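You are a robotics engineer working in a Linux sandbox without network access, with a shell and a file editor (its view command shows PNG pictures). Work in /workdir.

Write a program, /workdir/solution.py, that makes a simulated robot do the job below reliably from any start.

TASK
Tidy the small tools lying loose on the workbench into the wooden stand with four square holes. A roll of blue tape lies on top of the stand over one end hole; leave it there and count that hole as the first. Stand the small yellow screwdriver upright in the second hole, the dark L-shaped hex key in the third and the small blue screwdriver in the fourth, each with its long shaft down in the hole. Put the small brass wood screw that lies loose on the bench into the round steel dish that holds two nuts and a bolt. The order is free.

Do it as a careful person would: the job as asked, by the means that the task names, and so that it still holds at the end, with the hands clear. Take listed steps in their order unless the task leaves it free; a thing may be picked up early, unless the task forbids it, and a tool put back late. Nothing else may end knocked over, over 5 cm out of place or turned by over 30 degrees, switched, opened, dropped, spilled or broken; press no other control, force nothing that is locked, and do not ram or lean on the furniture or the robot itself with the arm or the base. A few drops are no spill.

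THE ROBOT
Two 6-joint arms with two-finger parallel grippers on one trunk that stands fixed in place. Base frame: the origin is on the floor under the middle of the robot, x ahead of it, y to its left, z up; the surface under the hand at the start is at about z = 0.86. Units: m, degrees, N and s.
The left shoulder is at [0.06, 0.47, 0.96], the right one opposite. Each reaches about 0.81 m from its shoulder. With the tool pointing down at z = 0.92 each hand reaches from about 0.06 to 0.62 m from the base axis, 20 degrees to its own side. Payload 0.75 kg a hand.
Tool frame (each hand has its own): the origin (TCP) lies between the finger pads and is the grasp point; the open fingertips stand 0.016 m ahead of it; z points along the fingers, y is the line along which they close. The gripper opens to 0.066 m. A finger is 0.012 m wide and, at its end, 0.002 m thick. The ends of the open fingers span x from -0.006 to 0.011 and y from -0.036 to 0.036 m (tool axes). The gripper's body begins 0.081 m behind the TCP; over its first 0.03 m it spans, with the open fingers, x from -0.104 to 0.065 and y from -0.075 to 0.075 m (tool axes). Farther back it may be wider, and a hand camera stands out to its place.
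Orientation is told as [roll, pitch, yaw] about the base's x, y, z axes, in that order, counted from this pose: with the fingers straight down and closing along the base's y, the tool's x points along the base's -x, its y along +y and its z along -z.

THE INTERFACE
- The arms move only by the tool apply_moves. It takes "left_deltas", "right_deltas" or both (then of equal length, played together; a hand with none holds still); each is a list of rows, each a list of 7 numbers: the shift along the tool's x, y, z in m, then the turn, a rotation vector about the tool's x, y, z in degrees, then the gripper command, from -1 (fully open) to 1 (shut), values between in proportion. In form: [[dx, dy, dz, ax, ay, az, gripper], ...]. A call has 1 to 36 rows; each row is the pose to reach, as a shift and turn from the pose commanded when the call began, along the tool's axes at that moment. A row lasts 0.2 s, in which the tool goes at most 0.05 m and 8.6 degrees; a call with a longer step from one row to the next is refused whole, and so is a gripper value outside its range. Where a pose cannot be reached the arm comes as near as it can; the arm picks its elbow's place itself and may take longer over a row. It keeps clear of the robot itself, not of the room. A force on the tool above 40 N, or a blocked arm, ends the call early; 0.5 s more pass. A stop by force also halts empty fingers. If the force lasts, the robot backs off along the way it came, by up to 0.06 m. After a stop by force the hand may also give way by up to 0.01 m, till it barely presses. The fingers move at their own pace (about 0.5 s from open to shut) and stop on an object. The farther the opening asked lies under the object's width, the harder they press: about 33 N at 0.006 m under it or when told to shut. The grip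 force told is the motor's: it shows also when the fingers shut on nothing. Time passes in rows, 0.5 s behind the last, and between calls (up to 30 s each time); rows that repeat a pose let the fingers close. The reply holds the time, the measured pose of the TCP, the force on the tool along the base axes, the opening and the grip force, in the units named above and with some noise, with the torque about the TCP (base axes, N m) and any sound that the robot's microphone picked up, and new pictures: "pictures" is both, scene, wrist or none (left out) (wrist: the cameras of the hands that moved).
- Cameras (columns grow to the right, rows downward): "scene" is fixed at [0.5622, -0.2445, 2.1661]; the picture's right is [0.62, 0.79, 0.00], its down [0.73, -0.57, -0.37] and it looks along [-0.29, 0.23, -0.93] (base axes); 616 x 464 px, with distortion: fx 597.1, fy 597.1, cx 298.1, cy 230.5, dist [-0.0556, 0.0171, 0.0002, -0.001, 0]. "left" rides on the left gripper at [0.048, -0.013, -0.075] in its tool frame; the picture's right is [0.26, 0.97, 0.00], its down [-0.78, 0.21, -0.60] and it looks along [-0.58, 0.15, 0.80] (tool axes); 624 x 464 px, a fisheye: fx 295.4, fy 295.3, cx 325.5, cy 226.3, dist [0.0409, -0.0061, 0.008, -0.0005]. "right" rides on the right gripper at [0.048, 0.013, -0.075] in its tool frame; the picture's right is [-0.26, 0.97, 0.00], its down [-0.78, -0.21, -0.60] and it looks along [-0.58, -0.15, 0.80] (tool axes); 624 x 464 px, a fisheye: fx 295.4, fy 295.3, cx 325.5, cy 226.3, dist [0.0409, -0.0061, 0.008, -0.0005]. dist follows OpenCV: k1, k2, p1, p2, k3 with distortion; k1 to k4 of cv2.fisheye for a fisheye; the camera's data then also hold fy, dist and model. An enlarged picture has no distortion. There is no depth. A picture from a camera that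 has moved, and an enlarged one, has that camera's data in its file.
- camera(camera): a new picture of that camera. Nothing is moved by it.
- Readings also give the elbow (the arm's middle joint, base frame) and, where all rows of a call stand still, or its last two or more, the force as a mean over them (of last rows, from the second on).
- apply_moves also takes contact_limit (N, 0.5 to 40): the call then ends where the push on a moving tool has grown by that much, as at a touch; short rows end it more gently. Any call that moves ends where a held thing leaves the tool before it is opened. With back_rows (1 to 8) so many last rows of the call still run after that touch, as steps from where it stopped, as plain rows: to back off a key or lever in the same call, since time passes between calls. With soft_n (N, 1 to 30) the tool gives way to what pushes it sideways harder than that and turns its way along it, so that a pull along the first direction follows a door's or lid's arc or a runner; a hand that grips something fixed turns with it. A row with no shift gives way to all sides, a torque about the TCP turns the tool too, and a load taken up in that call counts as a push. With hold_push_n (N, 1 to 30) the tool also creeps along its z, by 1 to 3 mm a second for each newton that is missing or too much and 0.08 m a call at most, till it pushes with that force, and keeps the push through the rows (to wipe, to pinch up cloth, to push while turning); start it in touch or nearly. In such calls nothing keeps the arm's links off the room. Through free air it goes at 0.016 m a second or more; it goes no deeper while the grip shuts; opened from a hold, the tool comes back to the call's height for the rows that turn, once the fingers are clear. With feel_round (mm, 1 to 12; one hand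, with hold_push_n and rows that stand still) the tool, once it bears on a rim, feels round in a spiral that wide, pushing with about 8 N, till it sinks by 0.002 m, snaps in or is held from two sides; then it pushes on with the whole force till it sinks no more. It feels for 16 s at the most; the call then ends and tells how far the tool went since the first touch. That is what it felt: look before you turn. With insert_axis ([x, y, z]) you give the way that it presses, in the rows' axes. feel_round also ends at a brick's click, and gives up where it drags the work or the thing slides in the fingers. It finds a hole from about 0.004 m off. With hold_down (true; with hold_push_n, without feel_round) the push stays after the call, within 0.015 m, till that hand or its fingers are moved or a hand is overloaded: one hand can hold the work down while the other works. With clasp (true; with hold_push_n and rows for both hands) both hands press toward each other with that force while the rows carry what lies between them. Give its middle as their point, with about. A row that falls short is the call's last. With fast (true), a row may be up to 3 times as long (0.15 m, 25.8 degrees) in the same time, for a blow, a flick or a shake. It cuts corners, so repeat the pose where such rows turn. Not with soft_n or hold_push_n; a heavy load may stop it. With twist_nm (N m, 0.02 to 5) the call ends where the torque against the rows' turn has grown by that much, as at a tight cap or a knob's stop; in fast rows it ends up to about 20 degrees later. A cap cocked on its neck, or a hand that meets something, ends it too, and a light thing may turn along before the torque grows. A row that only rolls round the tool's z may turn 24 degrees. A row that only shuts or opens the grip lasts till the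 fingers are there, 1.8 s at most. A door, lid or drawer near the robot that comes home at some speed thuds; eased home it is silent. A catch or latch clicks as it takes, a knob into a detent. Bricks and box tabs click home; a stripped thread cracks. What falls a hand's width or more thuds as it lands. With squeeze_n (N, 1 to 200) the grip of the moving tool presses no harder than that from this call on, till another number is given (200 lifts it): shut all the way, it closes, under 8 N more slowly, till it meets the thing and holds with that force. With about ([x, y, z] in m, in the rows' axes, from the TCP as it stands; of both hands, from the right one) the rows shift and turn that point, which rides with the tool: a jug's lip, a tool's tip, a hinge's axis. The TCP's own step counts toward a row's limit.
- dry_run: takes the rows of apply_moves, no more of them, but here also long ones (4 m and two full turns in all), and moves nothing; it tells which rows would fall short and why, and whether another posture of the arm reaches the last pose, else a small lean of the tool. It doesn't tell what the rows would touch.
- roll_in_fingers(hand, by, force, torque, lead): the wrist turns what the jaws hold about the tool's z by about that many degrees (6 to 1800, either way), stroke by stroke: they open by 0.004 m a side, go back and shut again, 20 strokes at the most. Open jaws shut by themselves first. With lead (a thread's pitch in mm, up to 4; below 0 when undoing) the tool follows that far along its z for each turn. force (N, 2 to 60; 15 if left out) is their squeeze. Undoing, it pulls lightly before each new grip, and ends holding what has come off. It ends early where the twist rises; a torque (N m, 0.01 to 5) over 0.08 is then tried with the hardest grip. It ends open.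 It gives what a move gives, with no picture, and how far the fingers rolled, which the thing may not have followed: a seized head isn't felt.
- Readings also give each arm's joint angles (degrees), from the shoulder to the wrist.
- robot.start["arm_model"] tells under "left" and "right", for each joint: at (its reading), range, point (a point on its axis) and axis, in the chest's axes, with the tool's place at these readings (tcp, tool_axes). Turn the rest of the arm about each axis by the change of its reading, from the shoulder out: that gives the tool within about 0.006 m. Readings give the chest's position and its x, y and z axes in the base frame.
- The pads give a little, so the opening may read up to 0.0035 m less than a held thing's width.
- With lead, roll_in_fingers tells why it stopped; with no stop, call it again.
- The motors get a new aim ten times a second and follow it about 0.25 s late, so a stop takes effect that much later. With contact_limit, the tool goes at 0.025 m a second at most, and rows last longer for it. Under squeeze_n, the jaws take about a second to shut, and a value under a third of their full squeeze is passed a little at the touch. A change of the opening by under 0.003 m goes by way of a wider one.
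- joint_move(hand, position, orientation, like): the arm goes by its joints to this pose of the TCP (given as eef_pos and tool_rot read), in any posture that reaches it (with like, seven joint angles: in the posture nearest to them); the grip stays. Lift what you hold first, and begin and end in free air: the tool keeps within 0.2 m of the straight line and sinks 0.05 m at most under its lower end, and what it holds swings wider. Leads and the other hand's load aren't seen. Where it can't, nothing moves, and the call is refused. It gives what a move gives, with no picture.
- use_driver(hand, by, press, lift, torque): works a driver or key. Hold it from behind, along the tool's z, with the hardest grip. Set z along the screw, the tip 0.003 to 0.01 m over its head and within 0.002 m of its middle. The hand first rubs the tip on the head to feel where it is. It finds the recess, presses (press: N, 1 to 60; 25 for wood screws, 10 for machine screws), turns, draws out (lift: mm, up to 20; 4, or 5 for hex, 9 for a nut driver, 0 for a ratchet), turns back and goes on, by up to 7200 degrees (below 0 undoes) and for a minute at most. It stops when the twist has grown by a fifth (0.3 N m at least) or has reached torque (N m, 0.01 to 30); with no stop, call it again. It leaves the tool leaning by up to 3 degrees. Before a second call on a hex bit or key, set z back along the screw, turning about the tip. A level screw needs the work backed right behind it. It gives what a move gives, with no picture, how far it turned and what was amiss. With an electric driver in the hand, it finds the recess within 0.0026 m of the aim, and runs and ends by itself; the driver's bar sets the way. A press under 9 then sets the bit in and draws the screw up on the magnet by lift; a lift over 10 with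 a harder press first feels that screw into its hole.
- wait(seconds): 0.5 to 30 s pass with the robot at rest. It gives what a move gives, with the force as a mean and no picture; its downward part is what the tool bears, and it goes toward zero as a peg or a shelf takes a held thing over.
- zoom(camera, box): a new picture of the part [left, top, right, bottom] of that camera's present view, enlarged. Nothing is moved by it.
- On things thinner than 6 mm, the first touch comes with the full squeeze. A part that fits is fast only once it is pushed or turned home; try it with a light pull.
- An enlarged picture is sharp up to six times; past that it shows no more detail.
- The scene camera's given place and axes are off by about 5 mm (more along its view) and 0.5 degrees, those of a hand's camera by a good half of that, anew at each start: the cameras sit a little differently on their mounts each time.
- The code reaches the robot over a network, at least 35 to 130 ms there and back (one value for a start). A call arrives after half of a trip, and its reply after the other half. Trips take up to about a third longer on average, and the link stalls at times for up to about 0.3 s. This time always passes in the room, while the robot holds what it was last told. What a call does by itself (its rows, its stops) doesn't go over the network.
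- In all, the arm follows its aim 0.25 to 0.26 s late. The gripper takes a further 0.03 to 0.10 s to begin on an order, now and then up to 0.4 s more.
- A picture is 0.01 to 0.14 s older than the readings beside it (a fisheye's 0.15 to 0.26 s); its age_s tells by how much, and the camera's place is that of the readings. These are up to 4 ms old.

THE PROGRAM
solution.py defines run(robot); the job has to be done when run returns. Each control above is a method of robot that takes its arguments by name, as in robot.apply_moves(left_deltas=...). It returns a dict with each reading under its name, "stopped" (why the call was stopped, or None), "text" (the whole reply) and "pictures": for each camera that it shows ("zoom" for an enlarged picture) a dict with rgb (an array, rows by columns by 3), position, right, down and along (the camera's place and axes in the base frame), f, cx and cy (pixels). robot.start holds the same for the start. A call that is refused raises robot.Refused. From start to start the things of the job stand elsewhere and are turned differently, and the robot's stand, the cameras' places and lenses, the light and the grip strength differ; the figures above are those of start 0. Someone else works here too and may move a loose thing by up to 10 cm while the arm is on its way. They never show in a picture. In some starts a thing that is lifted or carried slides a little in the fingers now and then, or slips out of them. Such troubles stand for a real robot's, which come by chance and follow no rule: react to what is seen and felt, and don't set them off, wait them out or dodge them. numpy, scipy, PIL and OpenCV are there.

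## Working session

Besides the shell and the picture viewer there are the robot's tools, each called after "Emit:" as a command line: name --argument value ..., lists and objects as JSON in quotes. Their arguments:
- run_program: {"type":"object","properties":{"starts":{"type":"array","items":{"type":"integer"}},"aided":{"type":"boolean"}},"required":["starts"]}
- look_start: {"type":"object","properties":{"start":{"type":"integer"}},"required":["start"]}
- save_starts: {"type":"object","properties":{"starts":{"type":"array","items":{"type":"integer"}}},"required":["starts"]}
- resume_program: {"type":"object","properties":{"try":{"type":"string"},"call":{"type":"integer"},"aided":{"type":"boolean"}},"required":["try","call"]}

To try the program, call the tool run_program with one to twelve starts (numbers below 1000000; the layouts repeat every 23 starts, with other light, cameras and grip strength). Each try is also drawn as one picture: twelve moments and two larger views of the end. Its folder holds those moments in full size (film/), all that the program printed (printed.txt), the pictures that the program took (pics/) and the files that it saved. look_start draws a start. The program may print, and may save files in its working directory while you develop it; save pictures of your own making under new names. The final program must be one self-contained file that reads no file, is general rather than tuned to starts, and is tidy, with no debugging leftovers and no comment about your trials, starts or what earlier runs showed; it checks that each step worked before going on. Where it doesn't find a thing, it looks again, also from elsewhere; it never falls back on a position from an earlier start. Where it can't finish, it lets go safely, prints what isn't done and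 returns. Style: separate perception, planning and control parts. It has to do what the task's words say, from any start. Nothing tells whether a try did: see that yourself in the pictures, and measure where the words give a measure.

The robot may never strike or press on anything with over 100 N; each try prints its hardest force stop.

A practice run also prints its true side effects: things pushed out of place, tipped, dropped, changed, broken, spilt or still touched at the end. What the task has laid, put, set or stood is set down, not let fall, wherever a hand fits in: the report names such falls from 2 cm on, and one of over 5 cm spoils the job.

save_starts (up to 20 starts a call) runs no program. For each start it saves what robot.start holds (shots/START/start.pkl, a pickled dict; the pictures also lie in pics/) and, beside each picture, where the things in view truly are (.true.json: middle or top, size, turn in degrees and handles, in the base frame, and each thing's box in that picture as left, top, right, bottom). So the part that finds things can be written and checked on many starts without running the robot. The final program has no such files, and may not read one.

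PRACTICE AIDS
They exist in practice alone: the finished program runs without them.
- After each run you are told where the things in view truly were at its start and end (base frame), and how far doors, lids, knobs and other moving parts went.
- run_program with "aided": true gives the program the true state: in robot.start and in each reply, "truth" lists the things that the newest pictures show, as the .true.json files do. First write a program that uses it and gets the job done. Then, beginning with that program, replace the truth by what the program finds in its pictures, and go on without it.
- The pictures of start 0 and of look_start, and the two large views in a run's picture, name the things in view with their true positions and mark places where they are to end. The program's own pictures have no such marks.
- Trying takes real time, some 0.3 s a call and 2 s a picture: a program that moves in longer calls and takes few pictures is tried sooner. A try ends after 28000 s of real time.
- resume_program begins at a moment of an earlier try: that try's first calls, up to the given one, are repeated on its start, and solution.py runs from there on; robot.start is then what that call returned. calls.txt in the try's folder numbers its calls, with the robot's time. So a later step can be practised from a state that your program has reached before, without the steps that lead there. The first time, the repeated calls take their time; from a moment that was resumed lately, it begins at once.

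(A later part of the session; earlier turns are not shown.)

```bash
cd /workdir && cat src/c_detection.py
```

```text
# ======================================================================================
# Perception: the things on the bench
# ======================================================================================


def bench_white(view):
    """The colour that the white bench top has in a view."""
    colours = view.rgb[::3, ::3].reshape(-1, 3).astype(np.float32)
    top = colours.max(1)
    pale = (colours.min(1) > 0.75 * top) & (top > 0.5 * np.percentile(top, 99))
    if pale.sum() < 100:
        return np.full(3, 220, np.float32)
    unclipped = pale & (top < 248)
    cast = np.median(colours[unclipped] / top[unclipped, None], axis=0) if unclipped.sum() > 100 else np.ones(3)
    return np.float32(cast * max(np.percentile(top[pale], 80), 120))


class Sheet:
    """Views laid flat on a plane, in colours relative to the bench's white.

    Columns run along the frame's x and rows along its y.
    """

    def __init__(self, views, frame, low, high, step):
        self.frame, self.low, self.step = frame, np.asarray(low, float), step
        columns, rows = np.maximum(np.round((high - self.low) / step).astype(int) + 1, 1)
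        points = self.points(np.dstack(np.meshgrid(np.arange(columns), np.arange(rows))))
        total, weights = np.zeros((rows, columns, 3), np.float32), np.zeros((rows, columns), np.float32)
        for view in views:
            pixels = view.project(points).astype(np.float32)
            inset = np.minimum(pixels, np.float32(view.rgb.shape[1::-1]) - pixels).min(-1)
            weight = np.float32(view.shows(pixels) * np.clip(inset, 1, 40) ** 2)
            total += cv2.remap(view.rgb, pixels, None, cv2.INTER_CUBIC) * weight[..., None] / bench_white(view)
            weights += weight
        self.seen = weights > 0
        self.rgb = total / np.maximum(weights, 1)[..., None]

    @classmethod
    def level(cls, views, middle, half, step):
        """A level sheet round a point."""
        half = np.broadcast_to(half, 2)
        return cls(views, pose(np.eye(3), middle), -half, half, step)

    def points(self, cells):
        flat = self.low + self.step * np.asarray(cells, float)
        return flat @ self.frame[:3, :2].T + self.frame[:3, 3]

    def cells(self, points):
        return (place(inverse(self.frame), points)[..., :2] - self.low) / self.step


def ramp(values, low, high):
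    return np.clip((values - low) / (high - low), 0, 1).astype(np.float32)


def disc(diameter, step):
    size = int(round(diameter / step)) | 1
    return cv2.getStructuringElement(cv2.MORPH_ELLIPSE, (size, size))


def thin_darkness(channel, step):
    """How much darker than their surroundings narrow things are, with their gleams filled in."""
    around = cv2.morphologyEx(channel, cv2.MORPH_CLOSE, disc(0.011, step))
    return 1 - cv2.morphologyEx(channel, cv2.MORPH_OPEN, disc(0.003, step)) / np.maximum(around, 0.05), around


def evidence(sheet, look):
    """How well each cell of a sheet fits a look, from 0 to 1."""
    red, green, blue = np.where(sheet.seen, np.moveaxis(sheet.rgb, -1, 0), np.float32(0))
    if look in ("cyan", "navy"):
        greenish = ramp((green - red) / np.maximum(blue - red, 0.02), 0.36, 0.48)
        return ramp((blue - red) / (blue + 0.06), 0.25, 0.45) * (greenish if look == "cyan" else 1 - greenish)
    if look == "yellow":
        return ramp((green - blue) / (green + 0.03), 0.48, 0.62) * ramp(green / (red + 0.01), 0.58, 0.66)
    if look == "steel":
        contrast, around = thin_darkness(red, sheet.step)
        return ramp(contrast, 0.1, 0.4) * ramp(around, 0.1, 0.18) * ramp((red - blue) / (red + 0.1), 0.3, 0.15)
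    if look == "brass":
        return ramp(thin_darkness(blue, sheet.step)[0], 0.3, 0.6) * evidence(sheet, "golden")
    if look == "golden":
        return ramp((green - blue) / (green + 0.04), 0.1, 0.28) * ramp(green / (red + 0.01), 0.55, 0.65)
    wood = cv2.morphologyEx(red, cv2.MORPH_CLOSE, np.ones_like(disc(0.036, sheet.step)))
    return ramp(1 - red / np.maximum(wood, 0.05), 0.25, 0.6) * ramp(wood, 0.1, 0.2)


@dataclass(frozen=True)
class Kind:
    """A slim thing. Its frame has the origin at its butt and x toward its tip; lying, z is up."""

    name: str
    length: float
    radius: float
    handle: float
    shaft_width: float
    grip_places: tuple  # where it may be held to be put away
    balance: tuple  # at which shares of its length it may be held to be carried level
    outline: tuple  # for each look: its weight and its boxes as (from x, to x, from y, to y) in mm


HEX_KEY = Kind("hex key", 0.093, 0.0028, 0.0, 0.0055, (0.018,), (0.45, 0.25, 0.7),
               (("steel", 1.0, ((0, 93, -2.8, 2.8), (0, 5.5, 0, 12.5))),))
YELLOW = Kind("yellow screwdriver", 0.144, 0.0098, 0.078, 0.0046, (0.026, 0.018), (0.25, 0.45, 0.12),
              (("yellow", 0.7, ((0, 43, -9, 9), (43, 57, -6.5, 6.5), (57, 77, -9, 9))),
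               ("steel", 0.3, ((80, 144, -2.5, 2.5),))))
BLUE = Kind("blue screwdriver", 0.155, 0.0087, 0.085, 0.005, (0.034, 0.02), (0.3, 0.15),
            (("cyan", 0.7, ((0, 60, -8.5, 8.5), (60, 77, -6, 6), (77, 84, -7.5, 7.5))),
             ("steel", 0.3, ((87, 154, -2.5, 2.5),))))
SCREW = Kind("brass screw", 0.04, 0.003, 0.0, 0.004, (0.016, 0.022), (0.4, 0.55),
             (("brass", 1.0, ((0, 3, -3.6, 3.6), (3, 30, -2, 2), (30, 39, -1.3, 1.3))),))
HOLE_NUMBERS = {HEX_KEY: 3, YELLOW: 2, BLUE: 4}
KINDS = (HEX_KEY, YELLOW, BLUE, SCREW)

HOLE_PITCH, HOLE_HALF, HOLE_DEPTH = 0.067, 0.014, 0.078
STAND_TOP, STAND_HALF_WIDTH, STAND_END = BENCH_Z + 0.09, 0.04, 0.045
TAPE_RADIUS, TAPE_TOP = 0.031, STAND_TOP + 0.019
DISH_RADIUS, DISH_FLOOR_RADIUS, DISH_RIM, DISH_FLOOR = 0.074, 0.06, BENCH_Z + 0.042, BENCH_Z + 0.014
OPEN_HOLES = (("hollow", 1.0, tuple((67 * n - 14, 67 * n + 14, -14, 14) for n in (1, 2, 3))),)


def level_frame(origin, angle):
    return pose(turn(angle * UP), origin)


def bearing(frame):
    return np.arctan2(frame[1, 0], frame[0, 0])


def stencils(outline, length, step):
    """For each look of an outline: the look, its weight, the mask of its inside and that of the band round it."""
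    reach = np.arange(-round((length / 2 + 0.02) / step), round((length / 2 + 0.02) / step) + 1)
    x, y = np.meshgrid(1000 * (length / 2 + step * reach), 1000 * step * reach[np.abs(step * reach) < 0.022])
    out = []
    for look, weight, boxes in outline:
        outside = np.min([np.max([x0 - x, x - x1, y0 - y, y - y1], axis=0) for x0, x1, y0, y1 in boxes], axis=0)
        out.append((look, weight, ramp(outside, 500 * step, -500 * step), ramp(outside, 0, 2) * (outside < 5)))
    return out


def match_outline(sheet, looks, outline, length, middle, angles, slack):
    """The best match of an outline whose middle is within slack of a point: its score, middle and angle."""
    masks = stencils(outline, length, sheet.step)
    margin = np.round(np.broadcast_to(slack, 2) / sheet.step).astype(int)
    size = np.array(masks[0][2].shape[::-1]) + 2 * margin
    best = -np.inf, middle, 0.0
    for angle in angles:
        spin = turn(angle * UP)[:2, :2]
        warp = np.column_stack([spin, sheet.cells(middle) - spin @ (size - 1) / 2])

        def patch(values):
            return cv2.warpAffine(values, warp, tuple(size), flags=cv2.INTER_LINEAR | cv2.WARP_INVERSE_MAP)

        def mean_under(values, mask):
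            return (cv2.matchTemplate(values, mask, cv2.TM_CCORR)
                    / np.maximum(cv2.matchTemplate(seen, mask, cv2.TM_CCORR), 0.6 * mask.sum()))

        seen, patches = patch(np.float32(sheet.seen)), {look: patch(looks[look]) for look, *_ in masks}
        for flip in (1, -1):
            scores = sum(weight * (mean_under(patches[look], inside[::flip]) - mean_under(patches[look], band[::flip]))
                         for look, weight, inside, band in masks)
            _, score, _, cell = cv2.minMaxLoc(scores)
            if score > best[0]:
                best = score, sheet.points(sheet.cells(middle) + spin @ (cell - margin)), angle
    return best


def fit_outline(sheet, looks, outline, length, middle, angles, slack):
    """The score and the frame of the best match on a level sheet."""
    score, middle, angle = match_outline(sheet, looks, outline, length, middle, angles, slack)
    return score, level_frame(middle - heading(angle) * length / 2, angle)


def streaks(values, bare, sheet, length, width, count, least=0.15):
    """Middles and directions of the strongest streaks of about that size with bare bench beside them."""
    step = 0.0015
    small = cv2.resize(np.dstack([values, bare]), None, fx=sheet.step / step, fy=sheet.step / step,
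                       interpolation=cv2.INTER_AREA)
    size, span = np.array(small.shape[1::-1]), int(np.hypot(*small.shape[:2]))
    long, wide = int(length / step) | 1, int(width / step) | 1
    angles, responses = np.radians(np.arange(0, 180, 4)), []

    def either_side(picture, away, axis):
        return [np.roll(picture, side * away, axis) for side in (-1, 1)]

    for angle in angles:
        spin = turn(angle * UP)[:2, :2]
        warp = np.column_stack([spin, size / 2 - spin @ [span / 2, span / 2]])
        values, bare = cv2.split(cv2.warpAffine(small, warp, (span, span), flags=cv2.INTER_LINEAR | cv2.WARP_INVERSE_MAP))
        beside = sum(either_side(cv2.blur(values, (long, 3)), wide // 2 + 3, 0)) / 2
        beyond = sum(either_side(cv2.blur(values, (9, wide)), long // 2 + 8, 1)) / 2
        sides = either_side(cv2.blur(bare, (long, 5)), wide // 2 + 6, 0)
        response = (cv2.blur(values, (long, wide)) - beside - 0.6 * beyond) * openness(sides)
        responses.append(cv2.warpAffine(response, warp, tuple(size)))
    strongest, direction, found = np.max(responses, axis=0), np.argmax(responses, axis=0), []
    for _ in range(count):
        _, strength, _, cell = cv2.minMaxLoc(strongest)
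        if strength < least:
            break
        found.append((sheet.points((np.array(cell) + 0.5) * step / sheet.step), angles[direction[cell[::-1]]]))
        cv2.circle(strongest, cell, int(0.8 * long), 0, -1)
    return found


def openness(sides):
    """A weight for a thing from the shares of bare bench along its two sides."""
    return 0.3 + 0.35 * sum(ramp(share, 0.1, 0.7) for share in sides)


def looks_of(sheet, outline):
    return {look: evidence(sheet, look) * sheet.seen for look, _, _ in outline}


def middle_of(kind, frame):
    return place(frame, [kind.length / 2, 0, 0])


def refit(views, kind, frame, slack=(0.012, 0.012), swing=12):
    """The score and frame of a lying thing within slack along and across, and swing degrees, of a frame."""
    sheet = Sheet.level(views, middle_of(kind, frame), kind.length / 2 + max(slack) + 0.03, 0.0005)
    looks, score = looks_of(sheet, kind.outline), 0.0
    for angles, reach in ((np.arange(-swing, swing + 1, 3), slack), (np.arange(-2, 2.1, 0.5), 0.0015)):
        score, frame = fit_outline(sheet, looks, kind.outline, kind.length, middle_of(kind, frame),
                                   bearing(frame) + np.radians(angles), reach)
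    return score, frame


def is_bare(colours, darkest):
    """Where colours are those of the bench top, lit or in a shade that is not darker than given."""
    return (colours.min(-1) > 0.8 * colours.max(-1) - 0.01) & (colours.max(-1) > darkest)


def apartness(sheet, values, bare, kind, frame):
    """A weight for a match, which is less where it has no bare bench beside it or runs on beyond its ends."""
    along = np.linspace(-0.005, kind.length + 0.005, 30)
    sides = [[(x, side * (kind.radius + away), 0) for x in along for away in (0.005, 0.008, 0.011)] for side in (-1, 1)]
    ends = [(x, 0, 0) for away in np.linspace(0.005, 0.018, 8) for x in (-away, kind.length + away)]
    return (openness(sample(bare, sheet.cells(place(frame, sides))).mean(1))
            * (1 - 0.6 * sample(values, sheet.cells(place(frame, ends))).mean()))


def find_lying(views, kinds, edge, decoys):
    """The frames of those of the things that are seen lying on the bench.

    The first search for a thing notes under decoys what else looks like it; later searches pass that over.
    """
    sheet, found = whole_bench(views, BENCH_Z + 0.004, 0.0008), {}
    rows, columns = sheet.seen.shape
    x, y, _ = np.moveaxis(sheet.points(np.dstack(np.meshgrid(np.arange(columns), np.arange(rows)))), -1, 0)
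    inland = x - np.polyval(edge, y)
    bare = np.float32(np.where(inland < 0.02, inland > -0.01, is_bare(sheet.rgb, 0.18)))
    free = ramp(cv2.blur(bare, (75, 75)), 0.1, 0.25) * (inland > -0.02)
    for kind in sorted(kinds, key=lambda kind: -kind.length):
        looks = {look: values * free for look, values in looks_of(sheet, kind.outline).items()}
        main, span, fits = looks[kind.outline[0][0]], kind.handle or kind.length, []
        for middle, angle in streaks(main, bare, sheet, span, 2 * kind.radius, 8):
            for way in (angle, angle + np.pi):
                score, frame = fit_outline(sheet, looks, kind.outline, kind.length,
                                           middle + heading(way) * (kind.length - span) / 2,
                                           way + np.radians(np.arange(-6, 7, 1.5)), (0.02, 0.006))
                score *= apartness(sheet, main, bare, kind, frame)
                if not any(np.linalg.norm(middle - spot) < 0.02 and score < usual + 0.1
                           for usual, spot in decoys.get(kind, ())):
                    fits.append((score, frame, middle))
        score, frame, middle = max(fits, key=lambda fit: fit[0], default=(0, None, None))
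        dbg("search", kind.name, np.sort([f[0] for f in fits])[::-1][:6].round(2))
        if score > (0.33 if kind in decoys else 0.4):
            decoys.setdefault(kind, [(fit[0], fit[2]) for fit in fits if np.linalg.norm(fit[2] - middle) > span / 2])
            _, found[kind] = refit(views, kind, shifted(frame, (BENCH_Z + kind.radius - frame[2, 3]) * UP))
            dbg("found", _, middle_of(kind, found[kind]), np.degrees(bearing(found[kind])))
            for reach, width in ((kind.length, 0.009), (kind.handle, 2 * kind.radius + 0.008)):
                ends = np.round(sheet.cells(place(frame, [[0, 0, 0], [reach, 0, 0]]))).astype(int)
                cv2.line(free, tuple(ends[0]), tuple(ends[1]), 0, int(width / sheet.step))
    return found


def leg_side(views, frame):
    """To which side of its frame, 1 or -1, the short leg of the lying hex key points."""
    sheet = Sheet(views, frame, (-0.02, -0.025), (0.025, 0.025), 0.0005)
    spots = [[(x, side * y, 0) for x in (0.001, 0.003, 0.005) for y in (0.007, 0.009, 0.011)] for side in (1, -1)]
    return np.sign(np.subtract(*sample(evidence(sheet, "steel"), sheet.cells(place(frame, spots))).mean(1)))


def edge_strengths(sheet):
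    """The slopes of the log brightness along a sheet's columns and rows."""
    logs = cv2.GaussianBlur(np.log(sheet.rgb.mean(-1) + 0.1), (0, 0), 0.0006 / sheet.step)
    inner = cv2.erode(np.uint8(sheet.seen), disc(0.005, sheet.step))
    return [inner * np.gradient(logs, axis=axis) * 0.001 / sheet.step for axis in (1, 0)]


def sample(values, cells):
    return ndimage.map_coordinates(values, np.moveaxis(cells[..., ::-1], -1, 0), order=1)


def hole_middle(stand, number):
    return place(stand, [HOLE_PITCH * (number - 1), 0, 0])


def refit_stand(views, stand, slack=0.004):
    """Moves the stand's frame (origin in the first hole's mouth, x along the row) onto the holes' rims."""
    middle = np.array([2 * HOLE_PITCH, 0])
    sheet = Sheet(views, stand, middle - (0.1, 0.055), middle + (0.1, 0.055), 0.0004)
    slope_x, slope_y = [slope / np.hypot(slope, 0.3) for slope in edge_strengths(sheet)]
    run = np.linspace(-0.011, 0.011, 12)
    shifts = np.array(list(itertools.product(np.arange(-slack, slack + 1e-6, 0.0004), repeat=2)))
    best_score, best = -1.0, stand
    for angle in np.radians(np.arange(-1.5, 1.6, 0.25)):
        spin, scores = turn(angle * UP)[:2, :2], 0.0
        for offset, side in itertools.product((-HOLE_PITCH, 0, HOLE_PITCH), (-1, 1)):
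            edge = np.full_like(run, side * HOLE_HALF)
            for slope, rim in ((slope_x, (offset + edge, run)), (slope_y, (offset + run, edge))):
                spots = middle + np.column_stack(rim) @ spin.T + shifts[:, None]
                scores = scores + side * sample(slope, (spots - sheet.low) / sheet.step).mean(1) / 12
        if scores.max() > best_score:
            origin = middle + shifts[np.argmax(scores)] - spin @ middle
            best_score, best = scores.max(), stand @ level_frame([*origin, 0], angle)
    return best_score, best


def whole_bench(views, height, step):
    return Sheet.level(views, [0.45, 0.03, height], (0.3, 0.65), step)


def find_stand(views):
    """The stand's frame, from the roll of tape and the three open holes in a row with it, or None."""
    sheet = whole_bench(views, TAPE_TOP, 0.002)
    ring = np.float32(disc(2 * TAPE_RADIUS, sheet.step))
    cv2.circle(ring, (len(ring) // 2,) * 2, int(0.02 / sheet.step), 0, -1)
    rings, fits = cv2.filter2D(evidence(sheet, "navy"), -1, ring / ring.sum()), []
    for _ in range(3):
        _, strength, _, cell = cv2.minMaxLoc(rings)
        if strength < 0.3:
            break
        cv2.circle(rings, cell, len(ring), 0, -1)
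        tape = sheet.points(cell) + (STAND_TOP - TAPE_TOP) * UP
        top = Sheet.level(views, tape, 0.25, 0.001)
        looks = looks_of(top, OPEN_HOLES)
        fits += [fit_outline(top, looks, OPEN_HOLES, 4 * HOLE_PITCH, tape + 2 * HOLE_PITCH * heading(angle),
                             [angle], 0.012) for angle in np.radians(np.arange(0, 360, 2))]
    score, stand = max(fits, key=lambda fit: fit[0], default=(0, None))
    dbg("stand", score)
    return refit_stand(views, stand)[1] if score > 0.4 else None


def roundness(sheet, radius):
    """For each cell of a sheet, how much of a circle of that radius round it shows as an edge."""
    slope_x, slope_y = edge_strengths(sheet)
    power = slope_x ** 2 + slope_y ** 2 + 0.03 ** 2
    reach = int(radius / sheet.step) + 4
    y, x = sheet.step * np.mgrid[-reach:reach + 1, -reach:reach + 1]
    circle, angle = np.abs(np.hypot(x, y) - radius) < 0.002, np.arctan2(y, x)

    def total(values, kernel):
        return cv2.filter2D(np.float32(values), -1, np.float32(kernel), borderType=cv2.BORDER_CONSTANT)

    return ((total((slope_x ** 2 - slope_y ** 2) / power, circle * np.cos(2 * angle))
             + total(2 * slope_x * slope_y / power, circle * np.sin(2 * angle)))
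            / np.maximum(total(sheet.seen, circle), 0.45 * circle.sum()))


def find_dish(views):
    """The middle of the dish's rim, from the circles of its rim and of its floor, or None."""
    rim, floor = whole_bench(views, DISH_RIM, 0.001), whole_bench(views, DISH_FLOOR, 0.001)
    floors = cv2.dilate(roundness(floor, DISH_FLOOR_RADIUS + 0.003), disc(0.005, floor.step))
    _, score, _, cell = cv2.minMaxLoc((roundness(rim, DISH_RADIUS) + floors) / 2)
    dbg("dish", score, rim.points(cell))
    return rim.points(cell) if score > 0.4 else None


def dish_contents(views, dish):
    """Points on the nuts and the bolt, which are rough against the dish's smooth floor."""
    sheet = Sheet.level(views, [*dish[:2], DISH_FLOOR + 0.006], DISH_RADIUS, 0.0005)
    logs = cv2.GaussianBlur(np.log(sheet.rgb.mean(-1) + 0.1), (0, 0), 0.8)
    roughness = cv2.GaussianBlur(np.abs(logs - ndimage.median_filter(logs, 15)), (0, 0), 3)
    points = sheet.points(4 * np.argwhere(roughness[::4, ::4] > 0.035)[:, ::-1])
    return points[np.linalg.norm(points[:, :2] - dish[:2], axis=1) < DISH_FLOOR_RADIUS - 0.006]


def find_bench_edge(views):
    """The x of the red strip along the bench's front, as a polynomial in y, or None."""
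    sheet = whole_bench(views, BENCH_Z, 0.001)
    red, green, blue = np.moveaxis(sheet.rgb, -1, 0)
    strip = cv2.erode(np.uint8((red > 1.35 * green) & (green < 1.35 * blue) & (red > 0.2)), disc(0.005, sheet.step))
    rows = np.flatnonzero(strip.any(1))[::10]
    if len(rows) < 10:
        return None
    x, y, _ = sheet.points(np.column_stack([strip[rows].argmax(1), rows])).T
    half = len(rows) // 2
    slope = np.median((x[-half:] - x[:half]) / (y[-half:] - y[:half]))
    return np.array([slope, np.median(x - slope * y)])


class Clutter:
    """The rest of what is on the bench, as the space through which no camera saw the bare bench.

    That space ends a little above the landmarks, where there are enough of them.
    """

    STEP = 0.005
    CORNER = np.array([0.14, -0.85, BENCH_Z + 0.004])

    def __init__(self, views, landmarks, edge, is_known):
        """is_known tells which spots belong to things that are modelled elsewhere."""
        ground = self.CORNER + self.STEP * np.moveaxis(np.mgrid[:140, :350, :1], 0, -1)[:, :, 0]
        bare = [is_bare(view.rgb / bench_white(view), 0.33) for view in views]
        taken = (ground[..., 0] > np.polyval(edge, ground[..., 1]) + 0.03) & ~is_known(ground)
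        landmarks = landmarks[(landmarks[:, 2] > BENCH_Z + 0.02) & ~is_known(landmarks)]
        tops = np.full(taken.shape, np.inf)
        tops[taken] = [np.percentile(landmarks[near, 2], 80) + 0.022 if len(near) > 3 else np.inf
                       for near in KDTree(landmarks[:, :2]).query_ball_point(ground[taken][:, :2], 0.055)]
        filled = np.zeros((*taken.shape, 46), bool)
        for level in range(26):
            spots, votes = ground[taken] + level * self.STEP * UP, np.zeros(taken.sum(), int)
            for view, mask in zip(views, bare):
                pixels = view.project(spots)
                shown = view.shows(pixels)
                columns, rows = np.round(pixels[shown]).astype(int).T
                votes[shown] += mask[rows, columns]
            taken[taken] = (votes < 2) & (spots[:, 2] < tops[taken])
            taken = ndimage.binary_closing(ndimage.binary_opening(taken, np.ones((3, 3))), np.ones((3, 3)))
            filled[..., level] = taken
        self.distances = (np.float32(ndimage.distance_transform_edt(~filled)) - 0.5) * self.STEP
        self.distances[filled] = -0.01

    def distance(self, points):
        cells = np.moveaxis((points - self.CORNER) / self.STEP, -1, 0)
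        return ndimage.map_coordinates(self.distances, cells, order=1, mode="nearest")


def find_shaft(sheet, run, width, angles, shifts):
    """The best pair of straight edges that far apart along a run on a sheet: its score, angle and shift."""
    slopes, scores = edge_strengths(sheet), []
    flanks = np.arange(-2, 3) * sheet.step + np.array([[-0.5], [0.5]]) * width
    for angle in angles:
        spots = (run[:, None] * heading(angle)[:2]
                 + (shifts[:, None, None] + flanks)[..., None, None] * heading(angle + np.pi / 2)[:2])
        x, y = [sample(slope, (spots - sheet.low) / sheet.step) for slope in slopes]
        across, along = y * np.cos(angle) - x * np.sin(angle), x * np.cos(angle) + y * np.sin(angle)
        edges = ((np.abs(across) - np.abs(along)) / (np.hypot(x, y) + 0.05)).mean(-1).max(-1)
        scores.append((edges.min(-1) + edges.mean(-1)) / 2)
    angle, shift = np.unravel_index(np.argmax(scores), np.shape(scores))
    dbg("shaft", np.max(scores), np.degrees(angles[angle]), shifts[shift])
    return np.max(scores), angles[angle], shifts[shift]


def refit_held(view, kind, frame, grip):
    """The frame of a thing that is gripped so far from its butt, from a side view, or None if it does not show.

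    The pads keep it in the plane of its x and z, in which it can have turned and slid.
    """
    side = frame @ pose(turn([np.pi / 2, 0, 0]), [grip, 0, 0])
    sheet = Sheet([view], side, (-0.07, -0.11), (0.18, 0.11), 0.0004)
    angle, shift, slide, swing, play = 0.0, 0.0, 0.0, 45, 15
    if kind.handle:
        outline, middle = kind.outline[:1], place(frame, [kind.handle / 2, 0, 0])
        looks = looks_of(sheet, outline)
        for angles, slack in ((np.arange(-45, 46, 3), 0.025), (np.arange(-2.5, 2.6, 0.5), 0.004)):
            score, middle, angle = match_outline(sheet, looks, outline, kind.handle, middle,
                                                 angle + np.radians(angles), slack)
            if score < 0.3:
                return None
        along, shift, _ = turn(-angle * UP) @ place(inverse(side), middle)
        slide, swing, play = along - (kind.handle / 2 - grip), 3, 6
        dbg("handle", score, np.degrees(angle), slide, shift)
    run = np.arange(max(kind.handle - grip + 0.004, 0.014), kind.length - grip - 0.008, 0.001) + slide
    score, *shaft = find_shaft(sheet, run, kind.shaft_width * slant(view, side),
                               angle + np.radians(np.arange(-swing, swing + 0.1, 0.25)),
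                               shift + np.arange(-play, play + 1) * sheet.step)
    if score > 0.45:
        angle, shift = shaft
    elif not kind.handle:
        return None
    return side @ level_frame(turn(angle * UP) @ [slide, shift, 0], angle) @ inverse(side) @ frame


def slant(view, plane):
    """By how much a rod along a plane's x looks wider when its picture is laid on that plane."""
    _, y, z = place(inverse(plane), view.frame[:3, 3])
    return np.hypot(y, z) / abs(z)


def is_in_hole(views, stand, kind):
    """Whether a tool's upper end shows over its hole."""
    height = (kind.length - HOLE_DEPTH) / 2
    sheet = Sheet.level(views, hole_middle(stand, HOLE_NUMBERS[kind]) + height * UP, 0.025, 0.0005)
    if kind.handle:
        marks = evidence(sheet, kind.outline[0][0]) > 0.5
    else:
        red, _, blue = np.moveaxis(cv2.GaussianBlur(sheet.rgb, (0, 0), 1), -1, 0)
        marks = cv2.erode(np.uint8((blue > 0.72 * red) & (blue > 0.07)), np.ones((3, 3)))
    dbg("in hole", kind.name, marks.sum() / 4)
    return marks.sum() * sheet.step ** 2 > 2 * kind.radius ** 2


def is_in_dish(views, dish):
    """Whether the brass screw shows in the dish, as a streak that is yellower than the floor round it."""
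    sheet = Sheet.level(views, [*dish[:2], DISH_FLOOR + SCREW.radius], DISH_FLOOR_RADIUS + 0.002, 0.0005)
    _, green, blue = np.log(np.moveaxis(cv2.GaussianBlur(sheet.rgb, (0, 0), 1), -1, 0) + 0.03)
    yellowness = np.uint8(255 * ramp(green - blue, -0.2, 0.8))
    brass = ramp(cv2.subtract(yellowness, cv2.medianBlur(yellowness, 31)) / 255, 0.03, 0.13)
    brass *= cv2.getStructuringElement(cv2.MORPH_ELLIPSE, brass.shape)
    return bool(streaks(brass, np.ones_like(brass), sheet, SCREW.length, SCREW.shaft_width, 1, 0.36))


@dataclass
class Scene:
    """What is known of the bench."""

    stand: np.ndarray
    dish: np.ndarray
    edge: np.ndarray
    clutter: Clutter = None
    lying: dict = field(default_factory=dict)
    stowed: set = field(default_factory=set)
    decoys: dict = field(default_factory=dict)
```

```bash
cd /workdir && cat src/e_planning.py
```

```text
# ======================================================================================
# Planning
# ======================================================================================

HOVER, LIFT, ENTRY = 0.045, 0.06, 0.025
CLUTTER_EXCESS = 0.004  # by which the space that the cameras cannot see through is wider than the things in it
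PAD = np.array([0.004, 0.0, 0.011])


@dataclass
class Grasp:
    """A way to hold a thing: held is its frame in the tool's frame, grip the distance of the pads from its butt."""

    hand: str
    kind: Kind
    held: np.ndarray
    grip: float
    opening: float
    cost: float = 0.0

    def tool(self, frame):
        """The tool's pose when the thing has this frame."""
        return frame @ inverse(self.held)

    def load(self):
        """The held thing as spheres in the tool's frame."""
        centres, radii = spheres_of(self.kind)
        return place(self.held, centres), radii


def spheres_of(kind):
    along = np.linspace(kind.radius / 2, kind.length - 0.002, int(kind.length / 0.006))
    radii = np.where(along < max(kind.handle, 0.004), kind.radius, kind.shaft_width / 2)
    return np.outer(along, [1, 0, 0]), radii


def make_grasp(hand, kind, grip, tilt, way, lean, opening):
    """Fingers that tilt toward the tip and lean to a side, with their ends just at the bench."""
    rotation = turn([np.radians(lean), 0, 0]) @ attitude(0, tilt, 0) @ np.diag([way, way, 1])
    half = kind.radius + 0.003
    ends = np.array([(x, y, 0.016) for x in (-0.002, 0.01) for y in (-half, half)]) @ rotation.T
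    height = -kind.radius - ends[:, 2].min()
    position = [grip - (rotation @ PAD)[0], -height * np.tan(np.radians(lean)), height]
    return Grasp(hand, kind, inverse(pose(rotation, position)), grip, opening)


def upright(kind, tip, azimuth):
    """The frame of a thing that hangs tip down from a hand that points along the azimuth."""
    return pose(np.column_stack([-UP, np.cross(heading(azimuth), UP), -heading(azimuth)]), tip + kind.length * UP)


def deepest(grasp, mouth, azimuth):
    """How far the tip goes into a hole before it is at the bottom or the fingers are at the stand."""
    tool = grasp.tool(upright(grasp.kind, mouth, azimuth))
    points = place(tool, FINGER) - mouth
    away = np.hypot(points[:, 0], points[:, 1])
    return min(HOLE_DEPTH - 0.001, (points[:, 2] - 0.004 - 0.12 * away)[away < STAND_HALF_WIDTH + 0.01].min())


def release_opening(kind):
    return 0.04 if kind.handle else 0.026


def withdrawal(tool):
    """The poses by which an open hand leaves a standing tool."""
    return [shifted(tool, 0.008 * UP - 0.01 * tool[:3, 2]), shifted(tool, 0.02 * UP - 0.055 * tool[:3, 2])]


def block_distance(*excesses):
    """The distance from a box or a cylinder, given by how far points lie beyond each of its bounds."""
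    excesses = np.array(excesses)
    return np.linalg.norm(np.maximum(excesses, 0), axis=0) + np.minimum(excesses.max(0), 0)


def post_distance(points, middle, radius, top):
    return block_distance(np.linalg.norm(points[:, :2] - middle[:2], axis=1) - radius, points[:, 2] - top)


def fixture_distance(scene, points, into_dish=False):
    """The distance of points from the stand with all that is on it, and from the dish."""
    x, y, z = place(inverse(scene.stand), points).T
    distances = [block_distance(np.abs(x - 1.5 * HOLE_PITCH) - 1.5 * HOLE_PITCH - STAND_END,
                                np.abs(y) - STAND_HALF_WIDTH, z),
                 post_distance(points, scene.stand[:3, 3], TAPE_RADIUS, TAPE_TOP)]
    distances += [post_distance(points, hole_middle(scene.stand, number), 0.028,
                                STAND_TOP - HOLE_DEPTH + kind.length + 0.002)
                  for kind, number in HOLE_NUMBERS.items() if kind in scene.stowed]
    if scene.dish is not None and into_dish:
        radius = np.linalg.norm(points[:, :2] - scene.dish[:2], axis=1)
        distances.append(block_distance(radius - DISH_RADIUS, DISH_FLOOR_RADIUS - radius, points[:, 2] - DISH_RIM))
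    elif scene.dish is not None:
        distances.append(post_distance(points, scene.dish, DISH_RADIUS + 0.002, DISH_RIM))
    return np.min(distances, axis=0)


@lru_cache(maxsize=None)
def hand_spheres(opening):
    ends = np.vstack(fingers(opening))
    return np.vstack([ends, PALM]), np.concatenate([np.full(len(ends), 0.001), np.full(len(PALM), 0.005)])


class Planner:
    """Finds grasps, postures and routes that the arms can reach and that keep clear of the scene."""

    def __init__(self, calibration, scene=None):
        self.chains, self.scene = calibration.chains, scene
        self.mounts = {hand: calibration.mount(hand) for hand in SIDE}

    def reach(self, hand, tool):
        """Joint angles for a pose, away from the limits and from a stretched elbow or wrist, or None."""
        joints = self.chains[hand].solve(tool)
        if joints is None or joints[2] < np.radians(22) or joints[4] < np.radians(18):
            return None
        low, high = self.chains[hand].limits.T
        return joints if np.all((joints > low + 0.06) & (joints < high - 0.06)) else None

    def body(self, hand, joints, opening, load=None):
        """An arm with its hand and what that holds, as centres and radii of spheres."""
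        tool, points, _ = self.chains[hand].forward(joints)
        parts = [hand_spheres(round(opening, 3))] + ([load] if load else [])
        parts = [(place(tool, centres), radii) for centres, radii in parts]
        for start, end, count in ((points[1], points[2], 8), (points[2], points[4], 9),
                                  (points[4], place(tool, [0, 0, -0.14]), 2)):
            parts.append((np.linspace(start, end, count + 1)[1:], np.full(count, 0.05)))
        return np.vstack([part[0] for part in parts]), np.concatenate([part[1] for part in parts])

    def distance(self, points, ignore=None, into_dish=False):
        """The distance of points from all that stands or lies on the bench."""
        if self.scene is None:
            return points[:, 2] - TAPE_TOP
        distances = [fixture_distance(self.scene, points, into_dish), self.scene.clutter.distance(points) + CLUTTER_EXCESS]
        for kind, frame in self.scene.lying.items():
            if kind is not ignore:
                x, y, z = place(inverse(frame), points).T
                distances.append(block_distance(np.abs(x - kind.length / 2) - kind.length / 2,
                                                np.hypot(y, z) - kind.radius))
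        return np.min(distances, axis=0)

    def clearance(self, hand, joints, opening, load=None, other=None, touching=False, **options):
        """The least gap between an arm and the scene, the arms' feet and the other arm's spheres."""
        centres, radii = self.body(hand, joints, opening, load)
        gaps = [self.distance(centres, **options) - radii]
        over_bench = centres[:, 2] - radii - BENCH_Z
        gaps.append(over_bench[2 * len(FINGER):2 * len(FINGER) + len(PALM)] if touching else over_bench)
        gaps += [post_distance(centres[radii < 0.05], chain.points[1], 0.075, 1.02) for chain in self.chains.values()]
        if other is not None:
            mine, theirs = radii > 0.001, other[1] > 0.001
            mine[::7] = theirs[::7] = True
            gaps.append(cdist(centres[mine], other[0][theirs]) - radii[mine, None] - other[1][theirs] - 0.02)
        return min(each.min() for each in gaps)

    def along(self, hand, poses, opening, **options):
        """The least clearance on straight lines through poses; very low if the arm cannot follow them."""
        route = [self.reach(hand, tool) for tool in poses]
        if any(joints is None for joints in route) or np.abs(np.diff(route, axis=0)).max(initial=0) > 1.2:
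            return -1.0
        route += [(one + other) / 2 for one, other in zip(route, route[1:])]
        return min(self.clearance(hand, joints, opening, **options) for joints in route)

    def route(self, hand, start, goal, opening, **options):
        """Joint angles to pass on the way to a goal, the goal last, or None. The shoulder lifts the arm over things."""
        def gap_at(joints):
            return self.clearance(hand, joints, opening, **options)

        def is_free(one, other, needed):
            count = int(np.abs(other - one).max() / 0.06) + 2
            return all(gap_at(joints) > needed for joints in np.linspace(one, other, count))

        def raised(joints):
            needed, lowest = min(gap_at(joints) - 0.003, 0.01), self.chains[hand].limits[1, 0] + 0.06
            lifts = [joints - np.radians([0, lift, fold, 0, 0, 0])
                     for lift, fold in ((0, 0), (5, 0), (10, 0), (17, 0), (25, 0), (0, 12), (0, 25), (12, 25))]
            return [via for via in lifts if via[1] > lowest and via[2] > 0.25 and is_free(joints, via, needed)]

        ways = sorted(itertools.product(raised(start), raised(goal)),
                      key=lambda way: np.abs(way[0] - start).sum() + np.abs(way[1] - goal).sum())
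        for needed, (first, last) in itertools.product((0.022, 0.008), ways):
            if min(gap_at(first), gap_at(last)) > needed and is_free(first, last, needed):
                return [first, last, goal]
        return None

    def grasps(self, kind, frame, tilts, grips):
        """The ways to take a lying thing, the best first. Only a thick handle may be taken with leaning fingers."""
        found = []
        leans, openings = ((0, -12, 12), (0.04, 0.03)) if kind.handle else ((0,), (0.024, 0.018, 0.014))
        for hand, grip, tilt, way, lean in itertools.product(SIDE, grips, tilts, (1, -1), leans):
            for opening in openings:
                grasp = make_grasp(hand, kind, grip, tilt, way, lean, opening)
                tool = grasp.tool(frame)
                room = self.along(hand, [tool, shifted(tool, LIFT * UP)], opening, touching=True, ignore=kind)
                if room > 0.003:
                    grasp.cost = (abs(tilt - tilts[0]) / 10 + grips.index(grip) + abs(lean) / 4 + 0.4 * (way < 0)
                                  + openings.index(opening) + 400 * max(0.012 - room, 0) + self.strain(hand, tool))
                    found.append(grasp)
                if not -0.01 < room < 0.01:
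                    break
        return sorted(found, key=lambda grasp: grasp.cost)

    def strain(self, hand, tool):
        """A cost for postures near a stretched elbow, a straight wrist or the end of a turn."""
        joints = np.degrees(self.reach(hand, tool))
        return max(50 - joints[2], 0) / 20 + max(40 - joints[4], 0) / 15 + max(abs(joints[5]) - 150, 0) / 15

    def insertion(self, grasp):
        """The cost and the azimuth of the best way to stand a held tool in its hole, or None."""
        mouth, found = hole_middle(self.scene.stand, HOLE_NUMBERS[grasp.kind]), []
        square = wrap(2 * bearing(self.scene.stand) + np.pi) / 2
        for skew in np.radians([0, -12, 12, -24, 24, -36, 36]):
            azimuth = square + skew
            high, low = [grasp.tool(upright(grasp.kind, mouth + height * UP, azimuth))
                         for height in (ENTRY + 0.01, -deepest(grasp, mouth, azimuth))]
            poses = [high, low, *withdrawal(low)]
            if self.along(grasp.hand, poses, release_opening(grasp.kind), ignore=grasp.kind) > 0.002:
                found.append((3 * abs(skew) + max(self.strain(grasp.hand, tool) for tool in poses), azimuth))
        return min(found, default=None)

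    def stowing_grasp(self, kind, frame):
        """The best grasp with which a lying thing can go straight to its place, or None."""
        tilts = (0, 10, -10, 20, -20) if kind is SCREW else (30, 24, 18, 36) if kind.handle else (33, 29, 25, 21)
        best = None
        for grasp in self.grasps(kind, frame, tilts, kind.grip_places):
            if best is not None and grasp.cost >= best.cost:
                break
            ending = self.dish_spot(grasp, frame) if kind is SCREW else self.insertion(grasp)
            if ending is not None:
                grasp.cost += ending[0]
                best = grasp if best is None or grasp.cost < best.cost else best
        return best

    def dish_spot(self, grasp, frame, contents=()):
        """The cost and the frame of the best place for the held screw on the dish's floor, or None."""
        spots = []
        for x, y, angle in itertools.product(*[np.arange(-0.036, 0.037, 0.009)] * 2, np.radians(range(0, 360, 20))):
            middle = np.array([self.scene.dish[0] + x, self.scene.dish[1] + y, DISH_FLOOR + SCREW.radius + 0.002])
            spot = level_frame(middle - heading(angle) * SCREW.length / 2, angle)
            covered = place(spot, [[0, 0, 0], [SCREW.length, 0, 0], [0.028, 0, 0], [grasp.grip, 0, 0],
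                                   [grasp.grip, 0.012, 0], [grasp.grip, -0.012, 0]])[:, :2]
            room = DISH_FLOOR_RADIUS - np.linalg.norm(covered - self.scene.dish[:2], axis=1).max()
            if len(contents):
                room = min(room, cdist(covered, contents[:, :2]).min())
            spots.append((300 * max(0.018 - room, 0) + 0.2 * abs(wrap(angle - bearing(frame))), spot))
        for cost, spot in sorted(spots, key=lambda entry: entry[0])[:300]:
            tool = grasp.tool(spot)
            if self.along(grasp.hand, [tool, shifted(tool, LIFT * UP)], 0.016, ignore=SCREW, into_dish=True) > 0.005:
                return cost + self.strain(grasp.hand, tool), spot
        return None

    def room_for(self, kind, frame):
        """How much room each part of a thing that lay there would have. The bench's edge hems it in less than things."""
        centres, radii = spheres_of(kind)
        points = place(frame, centres)
        return np.minimum(self.distance(points, ignore=kind) - radii,
                          2.5 * (points[:, 0] - np.polyval(self.scene.edge, points[:, 1]) - 0.008))

    def restaging(self, kind, frame):
        """A grasp and a free place on the bench from where the thing can then go to its place, or None."""
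        grasps = self.grasps(kind, frame, (0, 12, -12, 24, -24), [share * kind.length for share in kind.balance])[:8]
        spots = []
        for y, inland, angle in itertools.product(np.arange(-0.39, 0.4, 0.03), (0.06, 0.08, 0.1, 0.13, 0.16),
                                                  np.radians(range(0, 360, 30))):
            middle = np.array([np.polyval(self.scene.edge, y) + inland, y, BENCH_Z + kind.radius])
            spot = level_frame(middle - heading(angle) * kind.length / 2, angle)
            room = self.room_for(kind, spot).min()
            if room > 0.02:
                spots.append((np.linalg.norm(middle - middle_of(kind, frame)) + 5 * max(0.07 - room, 0)
                              + 0.03 * abs(wrap(angle - bearing(frame))), spot))
        for _, spot in sorted(spots, key=lambda entry: entry[0])[:150]:
            able = (grasp for grasp in grasps
                    if self.along(grasp.hand, [grasp.tool(spot), shifted(grasp.tool(spot), LIFT * UP)], grasp.opening,
                                  touching=True, ignore=kind) > 0.008)
            grasp = next(able, None)
            onward = grasp and self.stowing_grasp(kind, spot)
            if onward and onward.cost < 2:
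                return grasp, spot
        return None

    def pushes(self, kind, frame):
        """Ways to push a thing toward the open, each as its worth, the point to push at and the shift."""
        def ease(shift):
            return np.minimum(self.room_for(kind, shifted(frame, shift)), 0.08)

        middle = kind.balance[0] * kind.length
        sideways = [([x, -side * kind.radius, 0], [0, side, 0]) for side in (-1, 1)
                    for x in (middle, 0.15 * kind.length, 0.85 * kind.length)]
        endways = [([x, y, 0], [way, 0, 0]) for x, way in ((0, 1), (kind.length, -1)) for y in (0, -0.004, 0.004)]
        for spot, way in sideways + endways:
            shifts = [shift for shift in np.outer([0.025, 0.04, 0.06], frame[:3, :3] @ way)
                      if ease(shift).min() > min(ease(0).min() - 0.005, 0.02)]
            gains = [max((ease(steps * shift) - ease(0)).mean() / steps ** 2 for steps in (1, 2, 3, 4))
                     for shift in shifts]
            if max(gains, default=0) > 0.001:
                off_middle = 0.3 * abs(spot[0] - middle) if way[1] else 5 * abs(spot[1])
                yield max(gains) - off_middle, place(frame, spot), shifts[np.argmax(gains)]

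    def sweep(self, kind, frame):
        """A hand, a pose of its shut fingers and a shift that push a hemmed-in thing into the open, or None."""
        found = []
        for (worth, spot, shift), hand, yaw, incline, lean, behind in itertools.product(
                self.pushes(kind, frame), SIDE, (0, 90, 180, 270), (0, -20, 20, 35), (0, -30, 30), (0.008, 0.013, 0.018)):
            rotation = attitude(np.degrees(np.arctan2(shift[1], shift[0])), -incline, lean) @ turn(np.radians(yaw) * UP)
            ends = np.array([(x, y, 0.016) for x in (-0.002, 0.01) for y in (-0.003, 0.003)]) @ rotation.T
            lowest = ends[ends[:, 2] < ends[:, 2].min() + 0.001].mean(0)
            tool = pose(rotation, spot - behind * unit(shift) - kind.radius * UP - lowest)
            if self.along(hand, [tool], 0.0, touching=True) < 0.0005:
                continue
            stroke = shift + (behind - 0.004) * unit(shift)
            poses = [shifted(tool, -HOVER * rotation[:, 2]), tool, shifted(tool, stroke), shifted(tool, stroke + HOVER * UP)]
            room = self.along(hand, poses, 0.0, touching=True, ignore=kind)
            if room > 0.002:
                cost = 2 * max(0.01 - room, 0) - worth - 0.5 * behind + 0.0002 * (abs(incline) + abs(lean))
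                found.append((cost, hand, tool, stroke))
        return min(found, key=lambda entry: entry[0])[1:] if found else None

    def lookouts(self, hand, holder, holder_tools, target):
        """Poses, the best first, from which a free hand's camera sees from the side what the other holds at a target."""
        mount, found = self.mounts[hand], []
        bodies = [self.body(holder, self.chains[holder].solve(tool), 0.04) for tool in holder_tools]
        other = np.vstack([body[0] for body in bodies]), np.concatenate([body[1] for body in bodies])
        for azimuth, (away, rise), pitch in itertools.product(range(30, 121, 15), ((0.26, 0.1), (0.32, 0.12), (0.38, 0.14)),
                                                              (45, 30)):
            yaw = -SIDE[hand] * azimuth
            eye = target - away * heading(np.radians(yaw)) + rise * UP
            rotation = attitude(yaw, pitch, 0)
            tool = pose(rotation, eye - rotation @ mount[:3, 3])
            joints = self.reach(hand, tool)
            facing = abs(heading(np.radians(yaw)) @ holder_tools[0][:3, 1])
            if joints is not None and facing > 0.6 and self.clearance(hand, joints, FULL_OPENING, other=other) > 0.015:
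                found.append((5 * (1 - facing) + 5 * away + (45 - pitch) / 30 + self.strain(hand, tool), tool))
        return [tool for _, tool in sorted(found, key=lambda entry: entry[0])]
```

```bash
cd /workdir && python build.py dev && grep -c truth solution.py; cat dev/end.py; cat dev/tk.py
```

```text
0
from u import *
for run in sorted(glob.glob('/workdir/runs/'+sys.argv[1])):
    L=log(run);cur={};tr=[]
    for n,k,r in L:
        if not isinstance(r,str) and r.get('truth'):
            T=r['truth'];T=T['things'] if isinstance(T,dict) else T
            cur.update({t['name']:t for t in T})
            h=cur.get('stout hex key')
            if h and h['tilt']>60 and h['centre'][2]>.925: rel=h
    c=np.array(cur['tool stand']['centre'])+[0,-.039,0]
    print(run[14:],[cur[n]['tilt'] for n in ('stout hex key','yellow screwdriver','blue screwdriver')],'rel',np.round(1000*(rel['centre']-c)),rel['tilt'],'end',np.round(1000*(h['centre']-c)),h['yaw'])
print(h)
from u import *
L=log(glob.glob('/workdir/runs/'+sys.argv[1])[0]);last={}
for i,(n,k,r) in enumerate(L):
    if isinstance(r,str) or not r.get('truth'): continue
    T=r['truth'];T=T['things'] if isinstance(T,dict) and 'things' in T else T
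    for t in T:
        if any(a in t['name'] for a in sys.argv[2:]):
            v=(t.get('centre') or t.get('top'),t.get('yaw'),t.get('tilt'))
            if last.get(t['name'])!=v: print(i,t['name'],*v);last[t['name']]=v
```

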